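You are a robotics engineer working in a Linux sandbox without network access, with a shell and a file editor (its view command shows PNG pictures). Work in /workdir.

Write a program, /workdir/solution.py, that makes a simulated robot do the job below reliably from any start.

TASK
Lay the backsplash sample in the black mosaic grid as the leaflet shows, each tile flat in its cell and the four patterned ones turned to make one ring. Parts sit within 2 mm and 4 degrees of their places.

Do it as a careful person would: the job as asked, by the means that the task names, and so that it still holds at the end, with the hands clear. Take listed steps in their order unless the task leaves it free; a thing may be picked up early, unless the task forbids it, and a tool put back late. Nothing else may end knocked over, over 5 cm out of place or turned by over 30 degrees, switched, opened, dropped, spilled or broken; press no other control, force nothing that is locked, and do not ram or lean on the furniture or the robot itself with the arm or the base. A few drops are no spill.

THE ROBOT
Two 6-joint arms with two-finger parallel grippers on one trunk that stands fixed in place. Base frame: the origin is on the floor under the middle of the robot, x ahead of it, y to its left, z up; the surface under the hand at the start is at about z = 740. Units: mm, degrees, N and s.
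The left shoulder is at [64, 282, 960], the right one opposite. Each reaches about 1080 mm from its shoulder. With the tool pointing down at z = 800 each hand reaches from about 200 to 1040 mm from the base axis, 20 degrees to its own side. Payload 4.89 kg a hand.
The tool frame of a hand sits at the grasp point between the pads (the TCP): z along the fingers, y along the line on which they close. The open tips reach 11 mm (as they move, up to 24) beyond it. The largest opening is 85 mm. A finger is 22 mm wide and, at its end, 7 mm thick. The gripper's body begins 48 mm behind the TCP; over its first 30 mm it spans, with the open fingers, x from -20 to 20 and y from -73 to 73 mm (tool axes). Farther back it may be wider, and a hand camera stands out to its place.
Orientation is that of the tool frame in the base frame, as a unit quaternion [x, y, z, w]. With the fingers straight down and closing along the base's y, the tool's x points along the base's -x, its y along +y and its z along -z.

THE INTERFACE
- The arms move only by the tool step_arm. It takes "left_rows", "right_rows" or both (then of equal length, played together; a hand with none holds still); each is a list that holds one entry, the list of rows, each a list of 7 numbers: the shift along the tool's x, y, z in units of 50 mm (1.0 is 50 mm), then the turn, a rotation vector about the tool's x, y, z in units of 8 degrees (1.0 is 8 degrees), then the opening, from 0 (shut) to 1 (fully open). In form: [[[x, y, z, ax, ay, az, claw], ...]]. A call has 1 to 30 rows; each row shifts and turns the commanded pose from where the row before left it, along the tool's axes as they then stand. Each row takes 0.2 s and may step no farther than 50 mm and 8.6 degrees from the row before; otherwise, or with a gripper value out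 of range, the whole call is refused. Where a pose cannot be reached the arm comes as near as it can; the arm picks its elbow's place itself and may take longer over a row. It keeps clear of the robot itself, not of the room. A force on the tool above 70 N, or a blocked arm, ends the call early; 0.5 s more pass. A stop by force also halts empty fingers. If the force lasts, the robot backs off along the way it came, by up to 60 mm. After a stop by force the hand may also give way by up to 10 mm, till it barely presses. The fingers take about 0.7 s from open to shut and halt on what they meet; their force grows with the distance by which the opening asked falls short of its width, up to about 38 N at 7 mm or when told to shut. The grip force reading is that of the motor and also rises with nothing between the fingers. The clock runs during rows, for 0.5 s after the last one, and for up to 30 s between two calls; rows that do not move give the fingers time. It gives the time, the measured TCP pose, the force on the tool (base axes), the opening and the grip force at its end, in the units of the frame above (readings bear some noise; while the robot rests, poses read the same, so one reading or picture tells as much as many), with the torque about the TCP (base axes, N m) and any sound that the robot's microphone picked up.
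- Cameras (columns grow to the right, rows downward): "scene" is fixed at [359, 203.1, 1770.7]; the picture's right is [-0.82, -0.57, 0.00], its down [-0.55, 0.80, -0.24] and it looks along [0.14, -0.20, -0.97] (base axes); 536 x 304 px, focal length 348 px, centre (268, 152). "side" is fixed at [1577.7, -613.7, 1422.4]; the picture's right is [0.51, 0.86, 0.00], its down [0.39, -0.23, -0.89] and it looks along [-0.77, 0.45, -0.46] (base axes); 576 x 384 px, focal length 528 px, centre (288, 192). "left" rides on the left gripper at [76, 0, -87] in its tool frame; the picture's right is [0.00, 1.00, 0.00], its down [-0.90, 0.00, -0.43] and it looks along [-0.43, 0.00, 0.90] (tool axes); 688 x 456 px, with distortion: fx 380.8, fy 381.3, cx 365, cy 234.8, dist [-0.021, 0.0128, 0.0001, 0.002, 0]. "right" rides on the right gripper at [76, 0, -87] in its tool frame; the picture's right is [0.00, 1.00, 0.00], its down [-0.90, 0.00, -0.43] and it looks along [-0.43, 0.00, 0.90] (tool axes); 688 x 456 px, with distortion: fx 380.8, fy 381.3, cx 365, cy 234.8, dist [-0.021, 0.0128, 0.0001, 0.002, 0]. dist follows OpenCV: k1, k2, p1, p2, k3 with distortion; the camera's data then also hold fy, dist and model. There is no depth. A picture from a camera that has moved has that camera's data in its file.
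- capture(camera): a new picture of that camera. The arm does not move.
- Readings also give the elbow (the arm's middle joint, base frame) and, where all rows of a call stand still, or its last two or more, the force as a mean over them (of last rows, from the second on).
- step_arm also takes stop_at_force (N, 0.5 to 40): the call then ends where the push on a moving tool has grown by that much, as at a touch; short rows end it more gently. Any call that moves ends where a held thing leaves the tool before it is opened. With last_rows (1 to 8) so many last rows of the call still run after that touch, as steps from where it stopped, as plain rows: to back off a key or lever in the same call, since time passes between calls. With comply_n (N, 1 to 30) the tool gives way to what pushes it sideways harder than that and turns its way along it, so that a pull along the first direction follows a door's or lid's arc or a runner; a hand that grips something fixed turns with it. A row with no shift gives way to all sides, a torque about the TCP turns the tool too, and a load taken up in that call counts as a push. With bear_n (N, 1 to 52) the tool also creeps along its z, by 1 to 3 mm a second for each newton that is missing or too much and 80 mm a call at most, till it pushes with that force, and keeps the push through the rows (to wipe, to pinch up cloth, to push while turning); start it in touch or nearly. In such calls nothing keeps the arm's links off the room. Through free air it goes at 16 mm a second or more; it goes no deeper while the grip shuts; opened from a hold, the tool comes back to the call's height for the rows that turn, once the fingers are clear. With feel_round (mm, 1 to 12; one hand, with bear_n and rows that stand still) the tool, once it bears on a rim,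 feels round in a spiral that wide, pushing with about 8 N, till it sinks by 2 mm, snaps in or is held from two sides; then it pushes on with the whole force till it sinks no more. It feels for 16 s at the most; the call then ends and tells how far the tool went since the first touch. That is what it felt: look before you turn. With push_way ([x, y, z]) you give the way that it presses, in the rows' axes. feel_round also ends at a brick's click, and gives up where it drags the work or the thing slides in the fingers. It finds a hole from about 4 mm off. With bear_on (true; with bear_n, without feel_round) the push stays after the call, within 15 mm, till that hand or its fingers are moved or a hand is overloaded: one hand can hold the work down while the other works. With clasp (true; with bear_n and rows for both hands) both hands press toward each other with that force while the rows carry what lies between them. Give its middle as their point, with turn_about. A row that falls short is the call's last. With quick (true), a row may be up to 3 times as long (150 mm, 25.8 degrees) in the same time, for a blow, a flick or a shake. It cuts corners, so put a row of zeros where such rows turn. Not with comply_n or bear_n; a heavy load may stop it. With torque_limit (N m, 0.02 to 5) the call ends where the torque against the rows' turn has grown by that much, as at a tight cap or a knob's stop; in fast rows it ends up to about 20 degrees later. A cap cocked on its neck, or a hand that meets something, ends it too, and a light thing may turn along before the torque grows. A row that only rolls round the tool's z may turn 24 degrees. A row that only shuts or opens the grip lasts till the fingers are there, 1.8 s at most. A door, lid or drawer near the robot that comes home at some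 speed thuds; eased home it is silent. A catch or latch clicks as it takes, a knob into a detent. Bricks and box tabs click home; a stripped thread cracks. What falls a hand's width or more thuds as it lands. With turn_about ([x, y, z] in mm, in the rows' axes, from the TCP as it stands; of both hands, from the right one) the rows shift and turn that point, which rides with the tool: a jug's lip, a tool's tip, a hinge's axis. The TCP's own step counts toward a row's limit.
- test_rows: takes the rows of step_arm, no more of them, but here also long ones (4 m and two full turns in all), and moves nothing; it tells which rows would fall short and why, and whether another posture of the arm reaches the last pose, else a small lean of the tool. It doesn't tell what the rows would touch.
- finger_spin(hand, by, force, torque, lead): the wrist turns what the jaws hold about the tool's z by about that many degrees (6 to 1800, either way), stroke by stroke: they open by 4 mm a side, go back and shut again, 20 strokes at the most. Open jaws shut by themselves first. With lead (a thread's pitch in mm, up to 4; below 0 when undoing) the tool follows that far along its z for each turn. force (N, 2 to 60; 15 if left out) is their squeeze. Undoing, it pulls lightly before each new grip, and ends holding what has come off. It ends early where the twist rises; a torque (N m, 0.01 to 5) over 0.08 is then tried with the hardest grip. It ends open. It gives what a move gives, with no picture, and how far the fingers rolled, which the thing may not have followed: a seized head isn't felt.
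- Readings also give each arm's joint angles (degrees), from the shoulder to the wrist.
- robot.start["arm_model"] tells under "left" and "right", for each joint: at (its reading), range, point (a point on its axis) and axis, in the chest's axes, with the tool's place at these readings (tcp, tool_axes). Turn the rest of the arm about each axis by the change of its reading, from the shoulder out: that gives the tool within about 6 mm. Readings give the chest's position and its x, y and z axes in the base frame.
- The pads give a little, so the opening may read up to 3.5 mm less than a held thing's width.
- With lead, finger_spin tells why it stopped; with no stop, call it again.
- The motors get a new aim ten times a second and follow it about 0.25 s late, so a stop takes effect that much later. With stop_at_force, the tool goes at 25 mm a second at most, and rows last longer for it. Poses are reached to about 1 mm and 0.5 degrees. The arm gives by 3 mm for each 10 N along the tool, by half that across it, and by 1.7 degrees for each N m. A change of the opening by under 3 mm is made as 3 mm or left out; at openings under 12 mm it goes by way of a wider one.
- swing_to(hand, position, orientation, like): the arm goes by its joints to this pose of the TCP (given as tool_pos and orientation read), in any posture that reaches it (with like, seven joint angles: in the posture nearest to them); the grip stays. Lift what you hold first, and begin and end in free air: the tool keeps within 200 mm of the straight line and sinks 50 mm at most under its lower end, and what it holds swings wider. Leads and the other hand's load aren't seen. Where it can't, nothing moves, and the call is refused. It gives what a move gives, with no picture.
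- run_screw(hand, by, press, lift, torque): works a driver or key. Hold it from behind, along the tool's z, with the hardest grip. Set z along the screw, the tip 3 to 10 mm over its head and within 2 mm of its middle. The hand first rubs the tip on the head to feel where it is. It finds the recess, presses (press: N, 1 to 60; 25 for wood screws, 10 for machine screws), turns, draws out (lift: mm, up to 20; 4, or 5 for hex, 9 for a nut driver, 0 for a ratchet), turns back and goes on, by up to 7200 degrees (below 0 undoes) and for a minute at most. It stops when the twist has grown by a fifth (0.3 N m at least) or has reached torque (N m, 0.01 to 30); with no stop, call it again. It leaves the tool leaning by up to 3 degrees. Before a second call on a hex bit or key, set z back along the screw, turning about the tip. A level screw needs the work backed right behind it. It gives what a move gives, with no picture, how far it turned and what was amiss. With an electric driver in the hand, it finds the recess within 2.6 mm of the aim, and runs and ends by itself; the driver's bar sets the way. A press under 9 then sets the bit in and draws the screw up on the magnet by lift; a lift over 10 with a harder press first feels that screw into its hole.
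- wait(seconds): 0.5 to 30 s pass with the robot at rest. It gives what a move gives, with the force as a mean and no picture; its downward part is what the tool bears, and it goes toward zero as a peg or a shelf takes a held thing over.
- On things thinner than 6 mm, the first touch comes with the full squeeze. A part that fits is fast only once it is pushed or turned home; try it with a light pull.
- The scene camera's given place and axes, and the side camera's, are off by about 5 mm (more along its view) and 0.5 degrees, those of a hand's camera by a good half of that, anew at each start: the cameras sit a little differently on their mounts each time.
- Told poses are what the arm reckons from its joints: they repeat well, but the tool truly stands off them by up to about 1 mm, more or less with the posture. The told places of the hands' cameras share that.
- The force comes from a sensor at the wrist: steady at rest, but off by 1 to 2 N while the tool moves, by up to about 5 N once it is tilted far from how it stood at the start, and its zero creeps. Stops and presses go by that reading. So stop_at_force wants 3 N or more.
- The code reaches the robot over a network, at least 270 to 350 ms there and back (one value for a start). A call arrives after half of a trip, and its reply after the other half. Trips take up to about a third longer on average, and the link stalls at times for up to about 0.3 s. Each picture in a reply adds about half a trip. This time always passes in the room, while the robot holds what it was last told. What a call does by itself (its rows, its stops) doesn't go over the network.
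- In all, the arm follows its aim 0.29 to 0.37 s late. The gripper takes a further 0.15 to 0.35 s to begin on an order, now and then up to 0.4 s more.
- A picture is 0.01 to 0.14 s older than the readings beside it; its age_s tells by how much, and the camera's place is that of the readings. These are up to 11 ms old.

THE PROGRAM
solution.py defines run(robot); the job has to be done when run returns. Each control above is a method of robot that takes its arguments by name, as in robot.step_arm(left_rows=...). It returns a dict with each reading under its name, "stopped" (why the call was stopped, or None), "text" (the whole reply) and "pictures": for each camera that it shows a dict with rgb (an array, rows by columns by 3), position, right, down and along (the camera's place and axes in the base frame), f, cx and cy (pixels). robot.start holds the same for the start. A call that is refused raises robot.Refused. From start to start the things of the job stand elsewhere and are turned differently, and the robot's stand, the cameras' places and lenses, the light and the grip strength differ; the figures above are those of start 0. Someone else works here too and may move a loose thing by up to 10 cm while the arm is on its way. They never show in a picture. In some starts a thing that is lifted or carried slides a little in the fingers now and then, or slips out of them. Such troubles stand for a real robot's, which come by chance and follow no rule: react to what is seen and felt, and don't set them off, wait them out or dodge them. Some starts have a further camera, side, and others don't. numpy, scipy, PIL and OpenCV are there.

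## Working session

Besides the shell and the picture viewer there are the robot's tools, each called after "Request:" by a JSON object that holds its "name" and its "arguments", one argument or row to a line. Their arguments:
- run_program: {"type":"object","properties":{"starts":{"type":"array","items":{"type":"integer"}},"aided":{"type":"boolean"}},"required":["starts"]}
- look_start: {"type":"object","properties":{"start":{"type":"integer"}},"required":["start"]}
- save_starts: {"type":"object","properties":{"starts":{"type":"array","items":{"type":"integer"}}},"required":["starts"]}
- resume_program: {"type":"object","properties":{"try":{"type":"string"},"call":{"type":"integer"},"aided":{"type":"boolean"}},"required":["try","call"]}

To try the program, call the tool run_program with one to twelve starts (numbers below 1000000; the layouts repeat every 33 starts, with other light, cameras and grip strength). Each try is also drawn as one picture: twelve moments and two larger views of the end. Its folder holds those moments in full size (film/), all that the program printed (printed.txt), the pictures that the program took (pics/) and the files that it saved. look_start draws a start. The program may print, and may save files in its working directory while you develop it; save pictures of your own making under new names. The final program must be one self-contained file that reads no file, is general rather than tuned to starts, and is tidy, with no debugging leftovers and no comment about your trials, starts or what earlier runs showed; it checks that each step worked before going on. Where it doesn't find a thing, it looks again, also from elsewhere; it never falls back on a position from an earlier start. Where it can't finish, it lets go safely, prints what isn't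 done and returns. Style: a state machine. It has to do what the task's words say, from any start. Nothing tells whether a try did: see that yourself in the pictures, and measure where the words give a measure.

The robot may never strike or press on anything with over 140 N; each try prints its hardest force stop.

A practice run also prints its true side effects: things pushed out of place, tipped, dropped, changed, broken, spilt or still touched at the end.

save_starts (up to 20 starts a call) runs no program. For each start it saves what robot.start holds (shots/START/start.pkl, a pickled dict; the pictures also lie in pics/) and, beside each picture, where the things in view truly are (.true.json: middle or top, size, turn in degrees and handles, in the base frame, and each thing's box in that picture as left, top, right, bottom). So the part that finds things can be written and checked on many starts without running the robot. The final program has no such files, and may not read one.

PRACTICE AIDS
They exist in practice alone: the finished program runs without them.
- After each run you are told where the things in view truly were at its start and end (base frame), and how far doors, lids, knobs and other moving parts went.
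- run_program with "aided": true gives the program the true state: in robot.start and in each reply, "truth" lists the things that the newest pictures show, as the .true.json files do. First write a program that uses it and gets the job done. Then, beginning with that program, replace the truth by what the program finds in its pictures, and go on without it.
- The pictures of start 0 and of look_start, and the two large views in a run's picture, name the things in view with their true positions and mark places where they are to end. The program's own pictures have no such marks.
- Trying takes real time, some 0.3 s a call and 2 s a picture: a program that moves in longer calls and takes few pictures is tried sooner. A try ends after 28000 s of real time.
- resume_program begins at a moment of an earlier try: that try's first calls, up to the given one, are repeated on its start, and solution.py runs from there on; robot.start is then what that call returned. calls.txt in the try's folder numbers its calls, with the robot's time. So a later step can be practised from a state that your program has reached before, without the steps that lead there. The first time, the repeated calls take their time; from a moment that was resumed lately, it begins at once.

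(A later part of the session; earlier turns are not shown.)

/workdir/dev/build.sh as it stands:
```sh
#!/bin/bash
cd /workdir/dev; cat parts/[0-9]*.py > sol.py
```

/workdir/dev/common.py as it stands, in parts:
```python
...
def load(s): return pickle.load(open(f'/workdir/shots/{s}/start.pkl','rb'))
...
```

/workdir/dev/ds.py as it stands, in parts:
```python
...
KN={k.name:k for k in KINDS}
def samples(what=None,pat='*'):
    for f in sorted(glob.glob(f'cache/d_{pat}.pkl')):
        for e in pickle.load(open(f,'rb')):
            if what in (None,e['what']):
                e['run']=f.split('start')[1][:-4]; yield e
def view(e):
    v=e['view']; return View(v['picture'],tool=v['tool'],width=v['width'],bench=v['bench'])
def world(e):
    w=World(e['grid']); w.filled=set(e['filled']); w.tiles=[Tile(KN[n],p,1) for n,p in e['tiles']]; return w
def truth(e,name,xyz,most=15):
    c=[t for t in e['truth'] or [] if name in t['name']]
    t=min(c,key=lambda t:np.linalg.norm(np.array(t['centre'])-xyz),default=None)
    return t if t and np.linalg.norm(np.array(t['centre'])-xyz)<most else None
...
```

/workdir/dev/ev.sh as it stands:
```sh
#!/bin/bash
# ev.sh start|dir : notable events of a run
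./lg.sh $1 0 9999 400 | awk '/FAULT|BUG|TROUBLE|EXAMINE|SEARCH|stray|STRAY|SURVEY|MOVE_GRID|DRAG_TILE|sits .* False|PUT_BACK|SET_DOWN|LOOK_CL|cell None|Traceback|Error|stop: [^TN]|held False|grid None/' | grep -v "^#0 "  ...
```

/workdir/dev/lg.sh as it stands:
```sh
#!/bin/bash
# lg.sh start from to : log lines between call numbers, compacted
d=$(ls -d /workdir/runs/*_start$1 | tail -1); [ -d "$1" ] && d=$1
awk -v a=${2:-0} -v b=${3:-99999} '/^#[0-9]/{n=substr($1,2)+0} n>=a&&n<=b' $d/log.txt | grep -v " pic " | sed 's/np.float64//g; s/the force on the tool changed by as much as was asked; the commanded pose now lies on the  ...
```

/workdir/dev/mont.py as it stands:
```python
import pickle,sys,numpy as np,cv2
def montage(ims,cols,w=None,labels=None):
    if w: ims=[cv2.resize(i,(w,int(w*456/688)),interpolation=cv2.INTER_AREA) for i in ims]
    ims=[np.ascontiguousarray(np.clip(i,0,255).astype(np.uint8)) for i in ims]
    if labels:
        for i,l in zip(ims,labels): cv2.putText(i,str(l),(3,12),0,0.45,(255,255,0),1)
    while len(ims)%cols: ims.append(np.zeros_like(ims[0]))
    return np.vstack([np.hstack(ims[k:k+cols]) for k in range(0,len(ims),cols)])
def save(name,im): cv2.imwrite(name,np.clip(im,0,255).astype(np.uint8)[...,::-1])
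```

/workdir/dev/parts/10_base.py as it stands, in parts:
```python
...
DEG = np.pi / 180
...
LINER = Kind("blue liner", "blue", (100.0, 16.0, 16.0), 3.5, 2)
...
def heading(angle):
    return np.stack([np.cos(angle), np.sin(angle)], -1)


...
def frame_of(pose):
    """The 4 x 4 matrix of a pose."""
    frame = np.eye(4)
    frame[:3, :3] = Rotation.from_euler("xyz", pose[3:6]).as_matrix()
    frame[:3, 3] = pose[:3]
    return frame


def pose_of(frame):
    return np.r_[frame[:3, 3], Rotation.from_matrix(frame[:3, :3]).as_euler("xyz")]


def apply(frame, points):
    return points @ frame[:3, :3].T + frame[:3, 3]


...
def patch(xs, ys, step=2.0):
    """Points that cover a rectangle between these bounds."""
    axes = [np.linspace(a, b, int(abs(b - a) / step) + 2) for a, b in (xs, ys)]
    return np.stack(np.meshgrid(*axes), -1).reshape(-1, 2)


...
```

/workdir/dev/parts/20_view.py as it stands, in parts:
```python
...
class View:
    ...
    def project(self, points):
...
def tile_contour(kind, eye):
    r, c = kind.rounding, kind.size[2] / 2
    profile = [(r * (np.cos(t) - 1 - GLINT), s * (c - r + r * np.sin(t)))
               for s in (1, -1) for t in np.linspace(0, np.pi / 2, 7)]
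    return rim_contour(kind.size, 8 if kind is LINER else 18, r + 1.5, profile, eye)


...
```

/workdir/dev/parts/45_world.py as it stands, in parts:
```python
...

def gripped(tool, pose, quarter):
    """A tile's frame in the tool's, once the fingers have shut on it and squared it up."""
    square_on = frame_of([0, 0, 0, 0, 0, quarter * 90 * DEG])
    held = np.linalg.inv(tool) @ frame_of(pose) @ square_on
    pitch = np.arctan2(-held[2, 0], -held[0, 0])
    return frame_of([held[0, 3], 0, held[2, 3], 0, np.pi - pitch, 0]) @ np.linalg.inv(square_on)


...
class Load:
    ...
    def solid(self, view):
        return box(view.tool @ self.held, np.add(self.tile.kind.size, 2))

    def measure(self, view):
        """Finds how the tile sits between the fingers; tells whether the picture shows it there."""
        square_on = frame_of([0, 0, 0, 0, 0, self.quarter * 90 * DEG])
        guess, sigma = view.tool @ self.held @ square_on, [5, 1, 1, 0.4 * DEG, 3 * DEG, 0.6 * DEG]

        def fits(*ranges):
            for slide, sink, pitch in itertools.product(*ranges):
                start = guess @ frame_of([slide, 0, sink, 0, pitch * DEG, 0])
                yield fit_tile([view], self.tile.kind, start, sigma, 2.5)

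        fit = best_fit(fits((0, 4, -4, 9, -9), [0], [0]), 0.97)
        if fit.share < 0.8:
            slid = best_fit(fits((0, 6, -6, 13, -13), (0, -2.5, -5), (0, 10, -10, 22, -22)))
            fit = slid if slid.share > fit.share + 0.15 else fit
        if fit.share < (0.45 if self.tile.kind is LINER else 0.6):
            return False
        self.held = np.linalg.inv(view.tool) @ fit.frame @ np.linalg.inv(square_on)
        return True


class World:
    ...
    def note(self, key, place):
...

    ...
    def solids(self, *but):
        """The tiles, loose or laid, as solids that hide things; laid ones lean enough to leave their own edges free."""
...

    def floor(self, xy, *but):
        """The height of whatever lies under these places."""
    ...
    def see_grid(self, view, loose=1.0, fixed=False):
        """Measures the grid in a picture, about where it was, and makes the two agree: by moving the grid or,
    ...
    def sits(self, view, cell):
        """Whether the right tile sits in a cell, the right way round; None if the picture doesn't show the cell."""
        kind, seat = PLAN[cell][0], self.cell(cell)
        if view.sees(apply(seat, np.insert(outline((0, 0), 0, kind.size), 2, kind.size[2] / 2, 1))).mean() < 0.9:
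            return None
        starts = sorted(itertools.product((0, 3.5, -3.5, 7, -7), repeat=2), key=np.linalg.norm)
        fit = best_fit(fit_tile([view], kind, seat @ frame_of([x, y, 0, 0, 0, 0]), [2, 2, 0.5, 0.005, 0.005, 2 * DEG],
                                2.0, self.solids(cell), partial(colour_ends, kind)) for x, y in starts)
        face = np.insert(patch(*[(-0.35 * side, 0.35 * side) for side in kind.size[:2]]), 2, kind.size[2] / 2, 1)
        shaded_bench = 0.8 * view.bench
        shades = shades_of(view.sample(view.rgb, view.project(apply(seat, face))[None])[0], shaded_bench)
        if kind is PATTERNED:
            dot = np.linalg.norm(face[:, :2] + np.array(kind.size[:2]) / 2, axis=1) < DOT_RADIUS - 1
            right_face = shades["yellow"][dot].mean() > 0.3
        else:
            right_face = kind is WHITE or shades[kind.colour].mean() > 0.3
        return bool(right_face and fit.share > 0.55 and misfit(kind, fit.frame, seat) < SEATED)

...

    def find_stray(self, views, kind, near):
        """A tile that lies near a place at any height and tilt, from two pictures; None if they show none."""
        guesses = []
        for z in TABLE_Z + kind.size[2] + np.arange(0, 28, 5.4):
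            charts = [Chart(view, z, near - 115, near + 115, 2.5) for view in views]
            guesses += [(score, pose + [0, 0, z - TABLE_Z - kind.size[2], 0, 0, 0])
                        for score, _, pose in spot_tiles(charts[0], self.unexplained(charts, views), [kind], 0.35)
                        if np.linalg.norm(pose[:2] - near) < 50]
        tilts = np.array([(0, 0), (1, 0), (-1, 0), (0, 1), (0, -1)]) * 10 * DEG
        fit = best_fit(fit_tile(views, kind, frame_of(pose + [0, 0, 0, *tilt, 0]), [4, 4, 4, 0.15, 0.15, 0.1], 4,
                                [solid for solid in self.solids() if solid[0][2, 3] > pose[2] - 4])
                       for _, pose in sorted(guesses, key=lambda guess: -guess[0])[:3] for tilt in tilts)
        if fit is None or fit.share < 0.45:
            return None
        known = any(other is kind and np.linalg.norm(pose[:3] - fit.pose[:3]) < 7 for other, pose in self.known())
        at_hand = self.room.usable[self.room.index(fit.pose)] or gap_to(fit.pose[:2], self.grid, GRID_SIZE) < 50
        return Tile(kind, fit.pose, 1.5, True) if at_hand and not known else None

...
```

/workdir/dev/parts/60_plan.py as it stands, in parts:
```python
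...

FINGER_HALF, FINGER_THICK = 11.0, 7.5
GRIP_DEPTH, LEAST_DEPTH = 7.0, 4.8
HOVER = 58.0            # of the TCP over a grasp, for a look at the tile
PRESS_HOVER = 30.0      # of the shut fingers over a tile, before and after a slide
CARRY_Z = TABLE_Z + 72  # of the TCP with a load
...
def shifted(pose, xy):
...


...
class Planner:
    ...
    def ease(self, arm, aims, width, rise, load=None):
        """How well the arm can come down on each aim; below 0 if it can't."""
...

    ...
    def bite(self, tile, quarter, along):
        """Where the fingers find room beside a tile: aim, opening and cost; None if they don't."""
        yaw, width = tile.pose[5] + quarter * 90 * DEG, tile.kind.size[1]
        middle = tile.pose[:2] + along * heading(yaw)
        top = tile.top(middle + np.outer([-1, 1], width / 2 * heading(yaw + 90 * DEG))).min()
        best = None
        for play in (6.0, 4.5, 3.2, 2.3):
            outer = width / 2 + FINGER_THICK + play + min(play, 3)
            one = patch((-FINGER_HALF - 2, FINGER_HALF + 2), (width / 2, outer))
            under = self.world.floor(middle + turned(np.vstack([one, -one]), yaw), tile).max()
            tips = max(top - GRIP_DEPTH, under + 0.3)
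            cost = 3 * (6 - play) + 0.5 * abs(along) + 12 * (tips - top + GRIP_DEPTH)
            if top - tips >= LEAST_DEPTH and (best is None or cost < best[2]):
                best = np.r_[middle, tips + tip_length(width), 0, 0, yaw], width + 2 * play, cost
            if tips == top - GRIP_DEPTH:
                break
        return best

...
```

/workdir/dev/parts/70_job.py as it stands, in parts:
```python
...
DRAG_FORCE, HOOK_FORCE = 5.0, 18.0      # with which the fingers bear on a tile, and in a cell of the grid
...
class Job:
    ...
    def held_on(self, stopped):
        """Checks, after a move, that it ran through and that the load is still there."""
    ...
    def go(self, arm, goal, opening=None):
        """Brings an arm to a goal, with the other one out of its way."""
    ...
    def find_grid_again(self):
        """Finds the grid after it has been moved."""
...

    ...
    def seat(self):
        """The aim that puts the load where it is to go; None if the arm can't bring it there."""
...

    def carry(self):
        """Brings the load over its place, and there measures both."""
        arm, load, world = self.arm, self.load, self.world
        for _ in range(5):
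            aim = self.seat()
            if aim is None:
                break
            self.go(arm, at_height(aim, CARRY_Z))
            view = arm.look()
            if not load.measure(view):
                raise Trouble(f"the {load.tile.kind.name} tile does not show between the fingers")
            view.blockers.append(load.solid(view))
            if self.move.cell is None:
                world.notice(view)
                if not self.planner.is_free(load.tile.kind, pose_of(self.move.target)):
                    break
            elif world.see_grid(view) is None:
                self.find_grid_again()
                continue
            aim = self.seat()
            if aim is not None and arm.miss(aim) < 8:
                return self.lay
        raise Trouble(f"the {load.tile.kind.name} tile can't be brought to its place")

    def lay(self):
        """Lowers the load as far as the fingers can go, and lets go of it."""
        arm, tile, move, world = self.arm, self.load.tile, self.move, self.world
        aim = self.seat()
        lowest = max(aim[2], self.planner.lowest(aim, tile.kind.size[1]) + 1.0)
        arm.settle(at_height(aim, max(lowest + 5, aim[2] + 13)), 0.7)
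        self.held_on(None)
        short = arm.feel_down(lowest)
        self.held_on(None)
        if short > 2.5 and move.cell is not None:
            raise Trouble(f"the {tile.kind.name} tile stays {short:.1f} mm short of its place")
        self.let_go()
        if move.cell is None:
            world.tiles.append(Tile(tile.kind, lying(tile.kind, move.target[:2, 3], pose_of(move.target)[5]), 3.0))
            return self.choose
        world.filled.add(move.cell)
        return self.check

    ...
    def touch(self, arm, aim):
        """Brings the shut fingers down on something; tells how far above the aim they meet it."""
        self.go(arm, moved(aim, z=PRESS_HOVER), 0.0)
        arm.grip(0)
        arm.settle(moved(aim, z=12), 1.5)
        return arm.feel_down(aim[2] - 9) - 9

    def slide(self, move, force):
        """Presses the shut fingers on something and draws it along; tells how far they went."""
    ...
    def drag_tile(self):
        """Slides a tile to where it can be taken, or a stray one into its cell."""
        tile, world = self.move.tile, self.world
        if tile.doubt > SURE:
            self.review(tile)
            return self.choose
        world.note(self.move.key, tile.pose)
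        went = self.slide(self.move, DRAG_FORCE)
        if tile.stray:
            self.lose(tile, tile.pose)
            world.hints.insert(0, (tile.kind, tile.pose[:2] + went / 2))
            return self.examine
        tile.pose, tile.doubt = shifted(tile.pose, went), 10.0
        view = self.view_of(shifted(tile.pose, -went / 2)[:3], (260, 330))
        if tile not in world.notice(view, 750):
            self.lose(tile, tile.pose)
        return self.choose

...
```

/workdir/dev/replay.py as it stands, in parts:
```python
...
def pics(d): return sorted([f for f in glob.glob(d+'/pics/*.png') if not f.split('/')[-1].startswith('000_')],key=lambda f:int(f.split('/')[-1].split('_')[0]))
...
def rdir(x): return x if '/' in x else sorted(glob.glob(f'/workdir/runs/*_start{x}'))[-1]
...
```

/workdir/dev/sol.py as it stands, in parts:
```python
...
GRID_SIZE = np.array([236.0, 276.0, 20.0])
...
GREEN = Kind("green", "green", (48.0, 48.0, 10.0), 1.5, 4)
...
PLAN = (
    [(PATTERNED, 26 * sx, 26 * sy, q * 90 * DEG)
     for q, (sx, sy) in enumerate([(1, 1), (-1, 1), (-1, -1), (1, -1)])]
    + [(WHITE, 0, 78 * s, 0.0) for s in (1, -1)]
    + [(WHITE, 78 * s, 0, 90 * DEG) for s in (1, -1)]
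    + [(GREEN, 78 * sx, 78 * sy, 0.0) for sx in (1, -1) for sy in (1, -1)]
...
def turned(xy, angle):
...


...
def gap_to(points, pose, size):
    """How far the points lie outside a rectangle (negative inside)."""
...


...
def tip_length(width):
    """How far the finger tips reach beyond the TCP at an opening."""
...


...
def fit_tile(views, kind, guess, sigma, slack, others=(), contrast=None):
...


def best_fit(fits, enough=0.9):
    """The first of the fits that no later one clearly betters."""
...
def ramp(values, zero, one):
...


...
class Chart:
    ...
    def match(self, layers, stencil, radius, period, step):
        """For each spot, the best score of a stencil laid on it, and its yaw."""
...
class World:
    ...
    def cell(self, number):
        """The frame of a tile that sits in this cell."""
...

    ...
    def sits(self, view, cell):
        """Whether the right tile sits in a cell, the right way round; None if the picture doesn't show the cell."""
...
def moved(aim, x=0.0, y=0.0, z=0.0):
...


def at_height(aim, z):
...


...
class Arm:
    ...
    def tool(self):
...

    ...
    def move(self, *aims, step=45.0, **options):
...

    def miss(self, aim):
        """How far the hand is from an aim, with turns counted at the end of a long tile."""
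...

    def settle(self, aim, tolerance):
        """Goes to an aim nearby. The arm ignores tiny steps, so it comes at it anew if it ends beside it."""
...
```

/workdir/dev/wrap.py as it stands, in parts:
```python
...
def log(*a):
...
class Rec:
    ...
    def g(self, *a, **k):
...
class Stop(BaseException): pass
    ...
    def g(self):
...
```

View /workdir/dev/o.png

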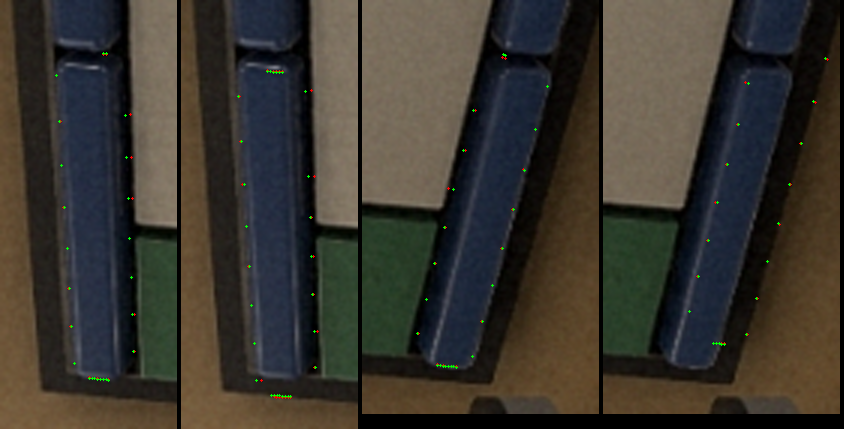

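```bash
cd /workdir/dev; (for s in 200 201 202 203 204 205 207 208; do python3 dumpall.py soldev024 ../runs/024_start$s; done; for s in 100 102 116 129 130 131 142 158; do python3 dumpall.py soldev023 ../runs/023_start$s; done) > dump.log 2>&1 &
./lg.sh 204 0 9999 170 | grep -B12 -A22 -m1 "stays 6.1" | grep -v "settled\|TOUCH" | cut -c1-130; echo ------; ./lg.sh 206 0 9999 170 | grep -B12 -A3  "stays [89].1" | grep -v "settled\|TOUCH"| cut -c1-130
```

```text
   regrasp [698.6 -201.8 772.8 30.5] open 28.0 cost 23 
   feel -0.1 at [698.7 -201.4 772.7 0.2 0.3 30.3] F [-0.3 -0.6 0.2]
#489 t=864 CARRY 
   held True [23.4 -1.0 -25.1 0.0 -8.3 0.0] 
   grid [776.7 14.7 750.8 0.1 0.1 90.6] n 125 share 0.77 
   held True [23.2 -1.0 -25.1 0.1 -7.3 -0.3] 
   grid [776.7 14.6 750.7 -0.1 0.1 90.4] n 104 share 0.73 
#495 t=876 LAY 
   feel 6.1 at [890.6 47.5 797.3 0.0 -7.3 90.6] F [-0.1 -0.6 -0.1]
  TROUBLE the blue liner tile stays 6.1 mm short of its place
#500 t=885 RECOVER 
#501 t=887 CARRY 
   held True [23.0 -1.1 -25.1 0.1 -6.6 -0.5] 
   grid [776.7 14.7 750.6 -0.1 0.1 90.5] n 104 share 0.72 
#504 t=888 LAY 
   feel 5.2 at [890.5 47.7 796.3 0.3 -6.6 90.8] F [-0.4 -0.3 -0.9]
  TROUBLE the blue liner tile stays 5.2 mm short of its place
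#506 t=892 RECOVER 
#507 t=894 CARRY 
   held True [22.9 -1.1 -25.0 0.1 -5.8 -0.6] 
   grid [776.0 15.1 749.7 90.5] n 68 share 0.61 
#510 t=896 LAY 
   feel 5.1 at [889.3 47.6 796.0 0.5 -5.5 90.8] F [-0.3 -0.5 -1.3]
  TROUBLE the blue liner tile stays 5.1 mm short of its place
#514 t=903 RECOVER 
#515 t=904 PUT_BACK 
#517 t=909 SET_DOWN 
------
#494 t=884 PICK blue liner [898.0 -96.9 748.0 15.5] ('right' 0 -22) open 28.0 cost 11 -> cell 15
   notice 1 known [0 0 0 1] errs []
   regrasp [876.5 -103.1 772.8 15.7] open 28.0 cost 11 
   feel -0.9 at [876.2 -103.1 771.9 -0.1 0.1 15.6] F [-0.1 1.1 -0.7]
#502 t=901 CARRY 
   held True [26.8 -0.8 -29.3 0.0 -10.0 -0.2] 
   grid [567.4 58.6 749.7 -0.0 -0.1 1.9] n 116 share 0.96 
#505 t=906 LAY 
   feel 8.1 at [498.1 -56.7 804.6 -10.0 -0.1 2.2] F [-0.5 1.1 0.1]
  TROUBLE the blue liner tile stays 8.1 mm short of its place
#508 t=912 RECOVER 
#509 t=913 CARRY 
   held True [26.9 -1.3 -29.3 0.0 -9.0 0.1] 
--
   feel 0.0 at [888.3 -111.3 772.8 0.1 0.1 31.1] F [-0.5 0.5 -0.2]
#538 t=962 CARRY 
   held True [20.4 -1.0 -25.2 0.0 0.5 -0.2] 
   grid None
   grid None
   grid [581.5 53.8 749.5 0.4 0.0 7.1] n 299 share 0.90 
   held True [22.6 -1.3 -27.3 -0.0 -8.6 -0.1] 
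   grid [582.4 54.2 749.8 -0.0 -0.1 7.1] n 118 share 0.97 
#547 t=976 LAY 
   feel 9.1 at [527.1 -66.6 802.5 -8.6 -0.6 7.1] F [-0.8 1.8 -0.6]
  TROUBLE the blue liner tile stays 9.1 mm short of its place
#549 t=980 RECOVER 
#550 t=981 CARRY 
   held True [22.7 -1.3 -27.2 -0.0 -8.7 -0.1] 
```

```bash
cd /workdir/dev; sleep 420; cat dump.log | grep runs; cat > t31.py <<'E'
from ds import *
import sys
ims=[]
for pat,calls in (('024_start206',(503,506)),('024_start206',(545,548)),('024_start204',(490,493))):
  for e in samples('held',pat):
    if calls[0]<=e['call']<=calls[1]:
        v=view(e); k=KN[e['kind']]
        sq=frame_of([0,0,0,0,0,e['quarter']*90*DEG])
        P=lambda h: np.round(pose_of(np.linalg.inv(frame_of([0,0,0,0,np.pi,0]))@h@sq)/[1,1,1,DEG,DEG,DEG],1)
        print(e['call'],P(e['held']),P(e['out']))
        dr=[]
        for h,c in ((e['held'],(255,255,0)),(e['out'],(0,255,0))):
            F=v.tool@h; eye=(v.eye-F[:3,3])@F[:3,:3]
            dr.append((v.project(apply(F,tile_contour(k,eye)[0])),c))
        im=v.rgb.clip(0,255).astype(np.uint8).copy()
        im=cv2.resize(im[0:456,280:450],None,fx=1.6,fy=1.6,interpolation=cv2.INTER_CUBIC)
        for Pp,c in dr:
            for p in Pp: cv2.circle(im,tuple(np.round((p-[280,0]+.5)*1.6-.5).astype(int)),2,c,-1)
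        ims.append(im)
cv2.imwrite('o.png',np.hstack(ims)[...,::-1])
E
python3 t31.py
```

```text
../runs/024_start200 50
../runs/024_start201 69
../runs/024_start202 113
../runs/024_start203 98
../runs/024_start204 124
505 [ 22.3   0.  -24.1   0.   -0.1   0. ] [ 26.8  -0.8 -29.3   0.  -10.   -0.2]
547 [ 20.4  -1.  -25.2   0.    0.5  -0.2] [ 22.6  -1.3 -27.3  -0.   -8.6  -0.1]
492 [ 21.6   0.  -25.3   0.    0.5   0. ] [ 23.4  -1.  -25.1   0.   -8.3   0. ]
```

View /workdir/dev/o.png

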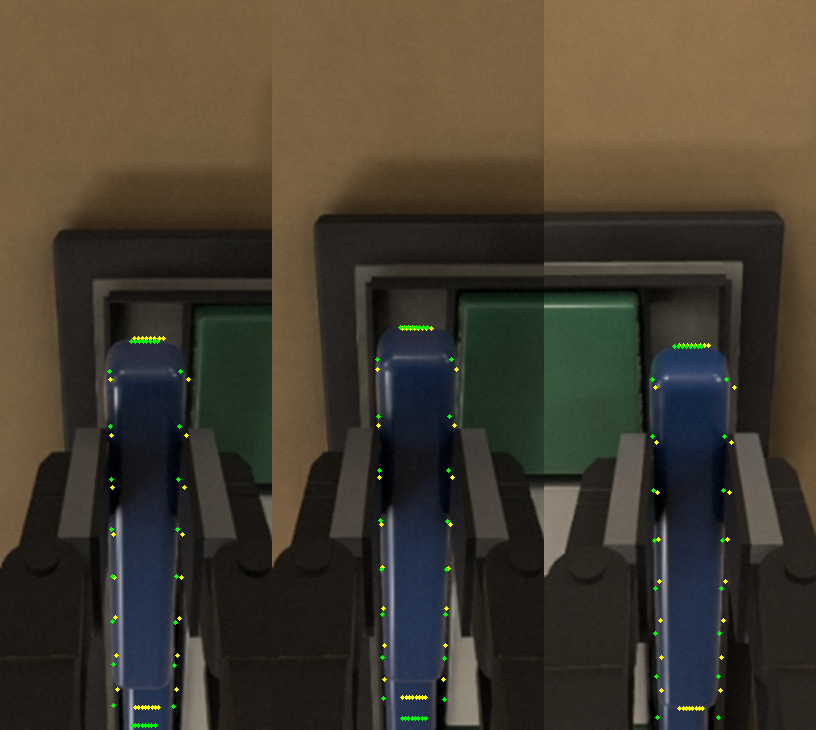

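```bash
cd /workdir/dev; ./lg.sh 201 0 9999 130 | grep -B7 -A2 -m1 "does not show" | grep -v "settled\|TOUCH"; echo -----; ./lg.sh 203 0 9999 130 | grep -B6 "fingers stay" | grep "PICK\|feel\|regrasp"; echo ----;  ./lg.sh 203 0 9999 130 | grep -B6 -A1 "can't be brought" | grep -v "settled\|TOUCH" | head -20; echo ---; ./lg.sh 208 0 9999 130 | grep -B6 -A6 "fingers stay" | grep "PICK\|feel\|regrasp"
```

```text
#168 t=323 PICK long white [892.6 154.2 745.0 168.7] ('left' 2 0) open 60.0 cost 0 -> cell 4
   notice 1 known [0 3 4 4] errs []
   regrasp [894.0 152.8 764.2 -11.5] open 60.0 cost 0 
   feel -0.1 at [893.9 153.0 764.1 -0.1 0.4 -11.5] F [0.5 -0.5 0.6]
#176 t=336 CARRY 
   held False [0.1 0.0 -19.4 -0.0 -0.0 0.0] 
  TROUBLE the long white tile does not show between the fingers
#179 t=340 RECOVER 
#179 t=340 CARRY 
-----
#206 t=387 PICK long white [895.9 -91.2 745.0 41.0] ('right' 0 -12) open 57.0 cost 17 -> cell 5
   regrasp [886.6 -99.7 764.2 41.0] open 57.0 cost 17 
   feel 2.3 at [886.7 -99.0 766.5 -0.3 0.1 41.1] F [-0.5 0.1 1.5]
#213 t=402 PICK long white [895.6 -91.8 745.0 41.0] ('right' 2 12) open 57.0 cost 17 -> cell 5
   regrasp [885.6 -99.5 764.2 -139.0] open 54.4 cost 20 
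   feel 3.0 at [885.7 -98.9 767.2 -0.2 0.4 -138.9] F [0.0 0.2 1.5]
#221 t=418 PICK long white [894.7 -91.6 745.0 41.0] ('right' 0 -22) open 54.4 cost 19 -> cell 5
   regrasp [878.8 -106.2 764.2 41.0] open 54.4 cost 19 
   feel 3.1 at [878.6 -106.2 767.3 0.2 0.3 41.0] F [-0.7 0.3 1.9]
#228 t=432 PICK long white [895.4 -91.7 745.0 41.0] ('right' 0 0) open 60.0 cost 17 -> cell 5
   regrasp [895.4 -91.9 764.2 41.0] open 60.0 cost 17 
   feel 2.2 at [895.9 -92.6 766.4 0.4 -0.1 41.0] F [0.4 0.8 1.4]
#235 t=443 PICK long white [895.4 -91.9 745.0 41.0] ('right' 2 0) open 60.0 cost 17 -> cell 5
   regrasp [894.1 -92.1 764.2 -139.0] open 57.0 cost 21 
   feel 2.1 at [894.5 -92.4 766.3 -0.1 0.3 -139.0] F [0.8 0.2 4.1]
#242 t=457 PICK long white [894.1 -92.1 745.0 41.0] ('right' 2 22) open 54.4 cost 19 -> cell 5
   regrasp [878.9 -105.8 764.2 -139.0] open 54.4 cost 19 
   feel 3.0 at [880.2 -105.4 767.2 -0.1 0.2 -139.0] F [-0.3 0.0 1.4]
----
   held True [-1.8 0.9 -25.4 0.0 0.6 0.1] 
   grid None
   grid [747.4 -18.8 749.8 -0.0 0.0 136.4] n 295 share 0.81 
   held True [-1.7 0.9 -25.6 0.0 0.4 0.2] 
   grid None
   grid [747.1 -18.5 749.9 0.0 0.1 136.4] n 337 share 0.83 
  TROUBLE the blue liner tile can't be brought to its place
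#467 t=820 RECOVER 
--
   held True [-1.8 0.9 -26.1 0.1 0.8 0.2] 
   grid None
   grid [746.7 -18.8 749.7 -0.1 0.0 136.4] n 295 share 0.95 
   held True [-1.7 0.9 -26.3 0.1 0.6 0.2] 
   grid None
   grid [747.0 -18.8 749.7 -0.0 0.0 136.4] n 290 share 0.83 
  TROUBLE the blue liner tile can't be brought to its place
#497 t=855 RECOVER 
---
#214 t=389 PICK long white [956.2 -249.9 745.0 45.4] ('right' 0 -22) open 60.0 cost 25 -> cell 5
   regrasp [941.3 -266.0 764.2 45.5] open 60.0 cost 25 
   feel 4.4 at [942.1 -266.6 768.6 -0.2 0.2 45.4] F [-0.2 0.1 0.8]
#221 t=400 PICK long white [956.7 -250.3 745.0 45.5] ('right' 2 22) open 60.0 cost 25 -> cell 5
   regrasp [904.9 -324.8 764.2 -135.0] open 60.0 cost 11 
   regrasp [905.1 -325.0 764.2 -135.1] open 60.0 cost 11 
```

```bash
cd /workdir/dev; ./ev.sh 203 150 | grep -v "TOUCH\|TROUBLE" | head -12; ./lg.sh 203 248 275 140 | grep -v "settled\|TOUCH\|notice" | head -14; cat > t32.py <<'E'
import sys,cv2,numpy as np,glob
from replay import *
def pic(start,call):
    d=rdir(start); st,calls=pickle.load(open(d+'/calls.pkl','rb')); fs=iter(pics(d))
    for k,(n,a,r) in enumerate(calls,1):
        for c in r['pictures']:
            f=next(fs)
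            if k>=call and n=='capture': return cv2.imread(f)
if __name__=='__main__':
    ims=[pic(*((a.split(':')[0],int(a.split(':')[1])))) for a in sys.argv[1:]]
    cv2.imwrite('o.png',np.hstack([i[:,70:640] for i in ims]))
E
python3 t32.py 203:229 201:177
```

```text
#195 t=364 DRAG_TILE Drag ('long white' [930.7 -77.4 745.0 42.4] False) ('right' 0 0 15) [934.8 -75.8 775.7 14.0 5.5 21.5] shift [-37.6 -13.7]
#273 t=507 DRAG_TILE Drag ('long white' [969.7 -136.0 745.0 45.6] False) ('right' 0 0 15) [970.0 -135.9 774.6 14.3 4.5 107.3] shift [-46.0 -38.6]
   grid None
   grid None
   grid None
   grid None
   grid None
   grid None
   grid None
   grid None
   grid None
   grid None
#248 t=465 RECOVER 
#249 t=467 PICK long white [895.5 -91.4 745.0 41.0] ('right' 0 12) open 60.0 cost 35 -> cell 5
   regrasp [905.1 -83.6 764.2 41.0] open 60.0 cost 35 
   feel 1.7 at [905.5 -83.7 765.9 -0.0 0.1 40.7] F [-0.7 -0.8 4.3]
#257 t=483 CARRY 
   held True [-14.0 0.0 -20.5 -0.0 0.3 0.2] 
   grid [744.8 -18.8 749.8 -0.1 0.1 136.3] n 239 share 0.92 
#260 t=487 LAY 
   feel 0.4 at [809.0 28.3 787.7 0.2 -0.1 -43.8] F [0.0 0.8 -0.3]
#266 t=498 CHECK 
   grid [744.9 -18.7 750.0 -0.1 -0.0 136.4] n 346 share 0.82 
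   sits 5 True mis 0.7 None
#267 t=498 FEEL_SEAT 
   feel 9.6 at [798.7 37.7 789.3 0.1 -0.1 -43.8] F [-0.2 -0.1 1.4]
```

View /workdir/dev/o.png

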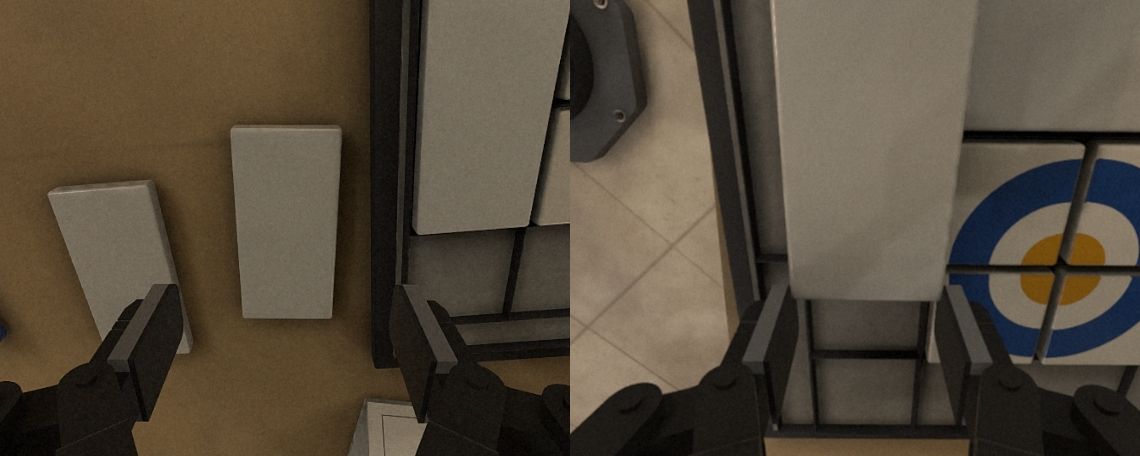

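```bash
cd /workdir/dev; cat > t33.py <<'E'
import glob,re,numpy as np
from sol import *
R=[]
for f in sorted(glob.glob('../runs/0*/log.txt')):
    grid=None; g=None
    for l in open(f):
        m=re.match(r'\s+grid \[(.*?)\]',l)
        if m: p=eval(m[1]); grid=np.r_[p[:5],p[5]*DEG]
        if 'PICK' in l: kind=l.split('PICK ')[1][:4]; stray='STRAY' in l
        m=re.match(r'\s+regrasp \[(.*?)\] open (\S+)',l)
        if m: g=(np.array(eval(m[1])),float(m[2]))
        m=re.match(r'\s+feel (\S+) at \[(.*?)\] F \[(.*?)\]',l)
        if m and g is not None and grid is not None:
            at=np.array(eval(m[2])); w=g[1]
            if not stray and at[2]<790:
                pts=at[:2]+turned(np.array([(x,s*w/2) for x in (-11,0,11) for s in (1,-1)]),at[5]*DEG)
                R.append((gap_to(pts,grid,GRID_SIZE).min(),float(m[1]),at[2]-tip_length(w),w,f.split('/')[2],kind))
        if m: g=None
R.sort()
print(len(R))
for r in R:
    if r[0]<17.5 or r[1]>1.2: print(f'{r[0]:.1f} short {r[1]} tips {r[2]:.1f} w {r[3]} {r[4][:3]}/{r[4][9:]} {r[5]}',end=' | ')
E
python3 t33.py; grep -c runs dump.log
```

```text
877
9.7 short -0.9 tips 744.6 w 60.0 024/208 gree | 10.7 short 4.0 tips 748.0 w 52.6 017/71 long | 10.9 short 2.3 tips 747.2 w 57.0 024/203 long | 11.0 short 0.7 tips 746.2 w 60.0 015/28 long | 11.0 short 2.3 tips 747.8 w 60.0 018/89 patt | 11.3 short 3.1 tips 747.4 w 54.4 024/203 long | 11.4 short 3.0 tips 747.3 w 54.4 024/203 long | 11.5 short 0.4 tips 745.3 w 57.0 023/129 long | 11.7 short 2.2 tips 747.7 w 60.0 024/203 long | 11.7 short -0.4 tips 745.1 w 60.0 018/93 long | 11.9 short 1.0 tips 745.0 w 52.6 017/71 long | 11.9 short 1.7 tips 747.2 w 60.0 024/202 gree | 11.9 short 3.0 tips 747.3 w 54.4 024/203 long | 12.0 short 2.1 tips 747.0 w 57.0 024/203 long | 12.2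 short 0.5 tips 746.0 w 60.0 015/30 long | 12.5 short 1.7 tips 747.2 w 60.0 024/203 long | 12.5 short 0.1 tips 745.6 w 60.0 023/142 long | 12.7 short 0.4 tips 745.9 w 60.0 024/209 patt | 12.9 short -0.2 tips 745.3 w 60.0 018/91 patt | 13.3 short -0.3 tips 745.2 w 60.0 017/77 patt | 13.4 short -0.6 tips 744.9 w 60.0 024/208 gree | 13.5 short 0.1 tips 745.6 w 60.0 024/209 long | 14.0 short -0.2 tips 745.3 w 60.0 018/109 gree | 14.2 short 0.4 tips 745.9 w 60.0 024/208 long | 14.4 short 0.0 tips 745.5 w 60.0 018/90 patt | 14.7 short -0.1 tips 745.4 w 60.0 017/79 patt | 15.1 short 0.4 tips 745.9 w 60.0 017/84 long | 15.3 short 0.3 tips 749.9 w 28.0 023/121 blue | 15.4 short -0.1 tips 745.4 w 60.0 024/202 gree | 15.4 short -0.1 tips 745.4 w 60.0 018/109 long | 15.4 short 0.1 tips 745.6 w 60.0 017/84 patt | 15.7 short -0.5 tips 745.0 w 60.0 024/206 long | 15.8 short -0.3 tips 745.2 w 60.0 015/2 patt | 15.9 short 0.5 tips 746.0 w 60.0 023/130 patt | 16.0 short 0.1 tips 745.6 w 60.0 017/77 patt | 16.0 short 0.8 tips 746.3 w 60.0 016/6 long | 16.0 short -0.1 tips 745.4 w 60.0 015/4 gree | 16.1 short 0.4 tips 745.9 w 60.0 017/84 long | 16.1 short -0.5 tips 745.0 w 60.0 018/88 patt | 16.2 short -0.6 tips 744.9 w 60.0 023/128 long | 16.3 short -0.1 tips 749.5 w 28.0 024/203 blue | 16.3 short -0.1 tips 745.4 w 60.0 017/77 gree | 16.3 short -0.2 tips 749.4 w 28.0 017/81 blue | 16.4 short 0.3 tips 745.8 w 60.0 016/9 gree | 16.4 short 0.9 tips 746.4 w 60.0 024/200 patt | 16.4 short 0.4 tips 745.9 w 60.0 015/8 long | 16.5 short 0.3 tips 745.8 w 60.0 017/73 patt | 16.5 short -0.3 tips 745.2 w 60.0 017/80 long | 16.7 short -0.1 tips 745.4 w 60.0 023/128 patt | 16.7 short -0.2 tips 745.3 w 60.0 023/131 long | 16.8 short 0.1 tips 745.6 w 60.0 023/121 patt | 17.0 short 0.4 tips 745.9 w 60.0 024/209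 gree | 17.1 short 0.3 tips 745.8 w 60.0 018/93 patt | 17.2 short 0.9 tips 750.5 w 28.0 015/21 blue | 17.5 short -0.2 tips 745.3 w 60.0 015/4 patt | 17.5 short -0.3 tips 749.3 w 28.0 018/109 blue | 39.9 short 4.3 tips 749.8 w 60.0 017/86 patt | 45.6 short 4.4 tips 749.9 w 60.0 018/91 patt | 55.3 short 1.4 tips 746.9 w 60.0 015/21 gree | 57.5 short 4.4 tips 749.9 w 60.0 024/202 gree | 95.7 short 4.4 tips 749.9 w 60.0 023/102 long | 101.4 short 4.7 tips 750.2 w 60.0 017/81 long | 110.2 short 4.4 tips 749.9 w 60.0 024/208 long | 159.9 short 4.9 tips 750.4 w 60.0 023/131 patt | 6
```

```bash
cd /workdir/dev; cat > edit.py <<'E'
def sub(f,a,b):
    p='/workdir/dev/parts/'+f; s=open(p).read(); assert s.count(a)==1,(f,a,s.count(a)); open(p,'w').write(s.replace(a,b))
E
python3 - <<'E'
from edit import sub
sub('60_plan.py','''FINGER_HALF, FINGER_THICK = 11.0, 7.5
''','''FINGER_HALF, FINGER_THICK = 11.0, 7.5
BACK_THICK, BACK_RISE = 12.8, 4.7   # a finger is this thick from this far above its tip on
''')
sub('60_plan.py','''        best = None
        for play in (6.0, 4.5, 3.2, 2.3):
            outer = width / 2 + FINGER_THICK + play + min(play, 3)
            one = patch((-FINGER_HALF - 2, FINGER_HALF + 2), (width / 2, outer))
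            under = self.world.floor(middle + turned(np.vstack([one, -one]), yaw), tile).max()
            tips = max(top - GRIP_DEPTH, under + 0.3)
''','''
        def under(room):
            one = patch((-FINGER_HALF - 2, FINGER_HALF + 2), (width / 2, width / 2 + room))
            return self.world.floor(middle + turned(np.vstack([one, -one]), yaw), tile).max()

        best = None
        for play in (6.0, 4.5, 3.2, 2.3):
            drawn_up = tip_length(width) - tip_length(width + 2 * play)
            tips = max(top - GRIP_DEPTH, under(play + FINGER_THICK + min(play, 3)) + 0.3,
                       under(play + BACK_THICK) - BACK_RISE - drawn_up)
''')
sub('45_world.py','''(0, -2.5, -5), (0, 10, -10, 22, -22)))
            fit = slid if slid.share > fit.share + 0.15 else fit
''','''(0, -2.5, -5), (0, 5, -5, 11, -11, 22, -22)))
            fit = slid if slid.share > fit.share + 0.15 and slid.support > fit.support + 2 else fit
''')
sub('45_world.py','''    def find_stray(self, views, kind, near):
''','''    def buried(self, kind, frame):
        """Whether a tile in this frame would lie inside the bench, the grid or another tile."""
        underside = apply(frame, face_of(kind) * [1, 1, -1])
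        return np.median(self.floor(underside[:, :2]) - underside[:, 2]) > 3.5

    def find_stray(self, views, kind, near):
''')
sub('45_world.py','''        fit = best_fit(fit_tile(views, kind, frame_of(pose + [0, 0, 0, *tilt, 0]), [4, 4, 4, 0.15, 0.15, 0.1], 4,
                                [solid for solid in self.solids() if solid[0][2, 3] > pose[2] - 4])
                       for _, pose in sorted(guesses, key=lambda guess: -guess[0])[:3] for tilt in tilts)
''','''        fits = (fit_tile(views, kind, frame_of(pose + [0, 0, 0, *tilt, 0]), [4, 4, 4, 0.15, 0.15, 0.1], 4,
                         [solid for solid in self.solids() if solid[0][2, 3] > pose[2] - 4])
                for _, pose in sorted(guesses, key=lambda guess: -guess[0])[:3] for tilt in tilts)
        fit = best_fit(fit for fit in fits if not self.buried(kind, fit.frame))
''')
sub('45_world.py','''        face = np.insert(patch(*[(-0.35 * side, 0.35 * side) for side in kind.size[:2]]), 2, kind.size[2] / 2, 1)
        shaded_bench = 0.8 * view.bench
''','''        face, shaded_bench = face_of(kind), 0.8 * view.bench
''')
sub('45_world.py','''def gripped(tool, pose, quarter):
''','''def face_of(kind):
    """Points on the inner part of a tile's upper face, in its own frame."""
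    return np.insert(patch(*[(-0.35 * side, 0.35 * side) for side in kind.size[:2]]), 2, kind.size[2] / 2, 1)


def gripped(tool, pose, quarter):
''')
sub('70_job.py','''        arm, load, world = self.arm, self.load, self.world
        for _ in range(5):
            aim = self.seat()
            if aim is None:
                break
            self.go(arm, at_height(aim, CARRY_Z))
''','''        arm, load, world = self.arm, self.load, self.world
        just_found = False
        for _ in range(5):
            aim = self.seat()
            if aim is None:
                break
            self.go(arm, self.over(aim))
''')
sub('70_job.py','''            elif world.see_grid(view) is None:
                self.find_grid_again()
                continue
            aim = self.seat()
            if aim is not None and arm.miss(aim) < 8:
''','''            elif world.see_grid(view) is None and not just_found:
                self.find_grid_again()
                just_found = True
                continue
            aim = self.seat()
            if aim is not None and arm.miss(self.over(aim)) < 8:
''')
sub('70_job.py','''    def carry(self):
''','''    def over(self, aim):
        """From where to measure a load: beside its place if it is a liner, which wouldn't stand out against
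        the next one, or if it has given trouble."""
        arm, load, across = self.arm, self.load, heading(aim[5] + 90 * DEG)
        inward = across * np.copysign(1, across @ (self.world.grid[:2] - aim[:2]))
        shift = ((20, -25, 40) if load.tile.kind is LINER else (0, -30, 30))[load.troubles % 3]
        beside = at_height(moved(aim, *(shift * inward)), CARRY_Z)
        free = self.planner.ease(arm, [beside], arm.width, 0, (load.tile.kind, load.held))[0] >= -6
        return beside if free else at_height(aim, CARRY_Z)

    def carry(self):
''')
sub('70_job.py','''        arm.settle(at_height(aim, max(lowest + 5, aim[2] + 13)), 0.7)
''','''        if arm.miss(aim) > 8:
            self.held_on(arm.move(at_height(aim, CARRY_Z), step=20.0))
        arm.settle(at_height(aim, max(lowest + 5, aim[2] + 13)), 0.7)
''')
sub('70_job.py','''        arm.settle(moved(aim, z=12), 1.5)
''','''        arm.settle(moved(aim, z=20), 1.5)
''')
sub('70_job.py','''        world.note(self.move.key, tile.pose)
        went = self.slide(self.move, DRAG_FORCE)
''','''        world.note(self.move.key, tile.pose)
        tile.doubt = 10.0
        went = self.slide(self.move, DRAG_FORCE)
''')
sub('70_job.py','''        tile.pose, tile.doubt = shifted(tile.pose, went), 10.0
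''','''        tile.pose = shifted(tile.pose, went)
''')
E
./build.sh; sleep 200; grep -c runs dump.log
```

```text
9
```

```bash
cd /workdir/dev; cat > t34.py <<'E'
from ds import *
import sol,sys
old=sol.colour_ends
def gated(lo,hi):
    def f(kind,inner,outer):
        s=old(kind,inner,outer)
        if kind.colour=='white': return s
        tint = (-0.5, 1, -0.5) if kind is GREEN else (-0.5, -0.5, 1)
        return s*ramp(inner @ tint / (inner.mean(-1) + 10), lo, hi)
    return f
V={'old':old,'g0':gated(-.05,.1),'g1':gated(0.0,.15),'g2':gated(.1,.25)}
M=[0]; mf=sol.misfit
def misfit(*a): M[0]=mf(*a); return M[0]
sol.misfit=misfit
R=[]
for e in samples('sits'):
    kind=PLAN[e['cell']][0]
    if kind is not LINER or e['out'] is None: continue
    v=view(e); w=world(e); c=w.cell(e['cell'])[:3,3]
    if e['truth']:
        t=truth(e,kind.name,c,30)
        if t is None: lab=-1
        else: lab=int(np.linalg.norm(np.array(t['centre'])[:2]-c[:2])<2.2 and t['centre'][2]<764.2 and min(t['tilt']%90,90-t['tilt']%90)<3)
    else: lab=2
    out=[]
    for name,f in V.items():
        sol.colour_ends=f; M[0]=-1; out.append((w.sits(v,e['cell']),round(M[0],1)))
    R.append((lab,e['run'],e['call'],e['cell'],e['by'][:4],out))
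for lab in (1,2,-1,0):
    q=[r for r in R if r[0]==lab]
    print('label',lab,len(q),{n:sum(r[5][i][0] is True for r in q) for i,n in enumerate(V)})
    for r in q:
        if lab!=1 and len({o[0] for o in r[5]})>1 or lab==0 and any(o[0] for o in r[5]) or lab in(1,2) and not r[5][2][0]: print('   ',r[1:5],[(int(bool(a)),float(b)) for a,b in r[5]])
E
sleep 330; grep -c runs dump.log; time python3 t34.py
```

```text
13
label 1 193 {'old': 181, 'g0': 186, 'g1': 188, 'g2': 183}
    ('9', 515, 12, 'insp') [(0, 2.3), (0, 2.3), (0, 2.3), (0, 2.3)]
    ('9', 524, 12, '<gen') [(0, -1.0), (0, -1.0), (0, -1.0), (1, 0.7)]
    ('79', 469, 14, 'insp') [(1, 1.2), (0, 3.1), (0, 2.9), (0, 2.8)]
    ('85', 366, 13, 'insp') [(0, 2.4), (0, 2.7), (0, 2.7), (0, 2.9)]
    ('85', 369, 12, 'insp') [(0, 3.5), (0, 2.8), (0, -1.0), (0, -1.0)]
label 2 156 {'old': 144, 'g0': 150, 'g1': 149, 'g2': 145}
    ('200', 479, 14, 'insp') [(1, 0.9), (1, 1.0), (1, 1.4), (0, 2.4)]
    ('202', 498, 12, 'insp') [(0, 2.8), (1, 1.5), (1, 1.4), (1, 1.2)]
    ('202', 498, 13, 'insp') [(1, 1.1), (1, 1.1), (1, 1.1), (0, 2.4)]
    ('202', 498, 15, 'insp') [(0, 5.9), (1, 1.0), (0, 5.9), (1, 1.0)]
    ('202', 599, 13, '<gen') [(1, 1.0), (1, 1.0), (1, 1.0), (0, 2.4)]
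    ('203', 509, 13, '<gen') [(0, -1.0), (0, -1.0), (0, -1.0), (0, -1.0)]
    ('203', 616, 14, 'insp') [(0, 5.7), (1, 0.6), (1, 0.7), (1, 1.6)]
    ('204', 570, 12, 'insp') [(0, 2.5), (0, 2.5), (0, 2.3), (0, 2.2)]
    ('205', 534, 15, 'insp') [(1, 0.5), (1, 0.5), (1, 0.5), (0, 2.4)]
    ('206', 602, 13, 'insp') [(0, 3.5), (0, -1.0), (0, -1.0), (0, -1.0)]
    ('206', 608, 13, '<gen') [(0, -1.0), (0, -1.0), (0, -1.0), (0, -1.0)]
    ('207', 546, 14, 'insp') [(0, 5.0), (1, 0.9), (1, 0.9), (1, 1.7)]
    ('207', 602, 12, 'insp') [(0, 2.3), (0, 2.3), (0, 2.3), (0, 2.6)]
    ('207', 611, 12, '<gen') [(1, 1.4), (1, 1.4), (1, 1.5), (0, 2.9)]
    ('208', 522, 12, 'insp') [(0, 3.1), (0, 3.1), (0, 3.1), (1, 0.6)]
    ('209', 507, 15, 'chec') [(1, 1.8), (1, 1.2), (1, 1.2), (0, 4.4)]
    ('209', 516, 14, 'insp') [(0, 5.1), (1, 0.9), (1, 1.0), (1, 2.2)]
    ('209', 516, 15, 'insp') [(0, 8.6), (1, 0.7), (1, 0.7), (1, 0.3)]
label -1 81 {'old': 73, 'g0': 72, 'g1': 72, 'g2': 70}
    ('81', 466, 15, 'chec') [(1, 1.9), (0, -1.0), (0, -1.0), (0, -1.0)]
    ('82', 455, 13, 'insp') [(1, 0.9), (1, 0.9), (1, 0.8), (0, 2.8)]
    ('85', 357, 14, 'chec') [(0, 3.0), (1, 0.4), (1, 1.2), (1, 1.8)]
    ('129', 474, 15, 'chec') [(1, 2.2), (0, -1.0), (0, -1.0), (0, -1.0)]
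    ('129', 486, 15, 'insp') [(1, 1.5), (1, 1.4), (1, 1.4), (0, -1.0)]
label 0 26 {'old': 22, 'g0': 22, 'g1': 22, 'g2': 23}
    ('9', 518, 15, 'insp') [(1, 0.9), (1, 0.9), (1, 0.9), (1, 0.9)]
    ('9', 584, 15, 'insp') [(1, 0.4), (1, 0.5), (1, 0.6), (1, 1.2)]
    ('71', 447, 13, 'chec') [(0, 3.1), (1, 1.1), (1, 1.1), (1, 1.4)]
    ('71', 453, 13, '<gen') [(1, 1.2), (1, 1.2), (1, 1.2), (1, 1.3)]
    ('71', 453, 13, '<gen') [(1, 1.2), (1, 1.2), (1, 1.2), (1, 1.4)]
    ('73', 452, 12, 'insp') [(1, 0.7), (1, 0.7), (1, 0.7), (1, 0.7)]
    ('80', 438, 12, 'insp') [(1, 0.8), (1, 0.8), (1, 0.8), (1, 0.8)]
    ('80', 438, 13, 'insp') [(1, 1.2), (1, 1.1), (1, 1.2), (1, 1.1)]
    ('80', 456, 13, 'insp') [(1, 0.9), (1, 0.9), (1, 0.9), (1, 0.7)]
    ('80', 477, 13, 'insp') [(1, 1.2), (1, 1.1), (1, 1.1), (1, 1.0)]
    ('84', 414, 12, 'insp') [(0, 3.7), (0, 3.7), (0, 3.6), (1, 0.7)]
    ('84', 447, 13, 'insp') [(1, 1.2), (1, 1.2), (1, 1.2), (1, 1.2)]
    ('100', 535, 12, 'insp') [(1, 1.1), (1, 1.1), (1, 1.1), (1, 1.2)]
    ('102', 571, 13, 'insp') [(1, 1.4), (1, 1.4), (1, 1.4), (1, 0.7)]
    ('102', 571, 15, 'insp') [(1, 1.2), (1, 1.2), (1, 1.2), (1, 1.2)]
    ('116', 396, 14, 'chec') [(1, 1.0), (1, 1.0), (1, 1.0), (1, 0.8)]
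    ('121', 572, 15, '<gen') [(1, 1.8), (0, 4.0), (0, 4.0), (1, 1.8)]
    ('121', 572, 15, '<gen') [(1, 1.8), (1, 1.8), (1, 1.8), (1, 1.8)]
    ('121', 631, 15, '<gen') [(1, 1.5), (1, 1.5), (1, 1.5), (1, 1.5)]
    ('121', 631, 15, '<gen') [(1, 1.5), (1, 1.5), (1, 1.5), (1, 1.6)]
    ('121', 748, 13, 'insp') [(1, 1.4), (1, 1.4), (1, 1.4), (1, 1.5)]
    ('121', 763, 13, 'insp') [(1, 0.8), (1, 0.8), (1, 0.8), (1, 1.4)]
    ('128', 626, 15, 'insp') [(1, 1.2), (1, 1.2), (1, 1.2), (1, 1.2)]
    ('129', 483, 13, 'insp') [(1, 1.5), (1, 1.5), (1, 1.6), (0, 2.4)]
real	3m17.220s
user	2m58.467s
sys	0m0.938s
```

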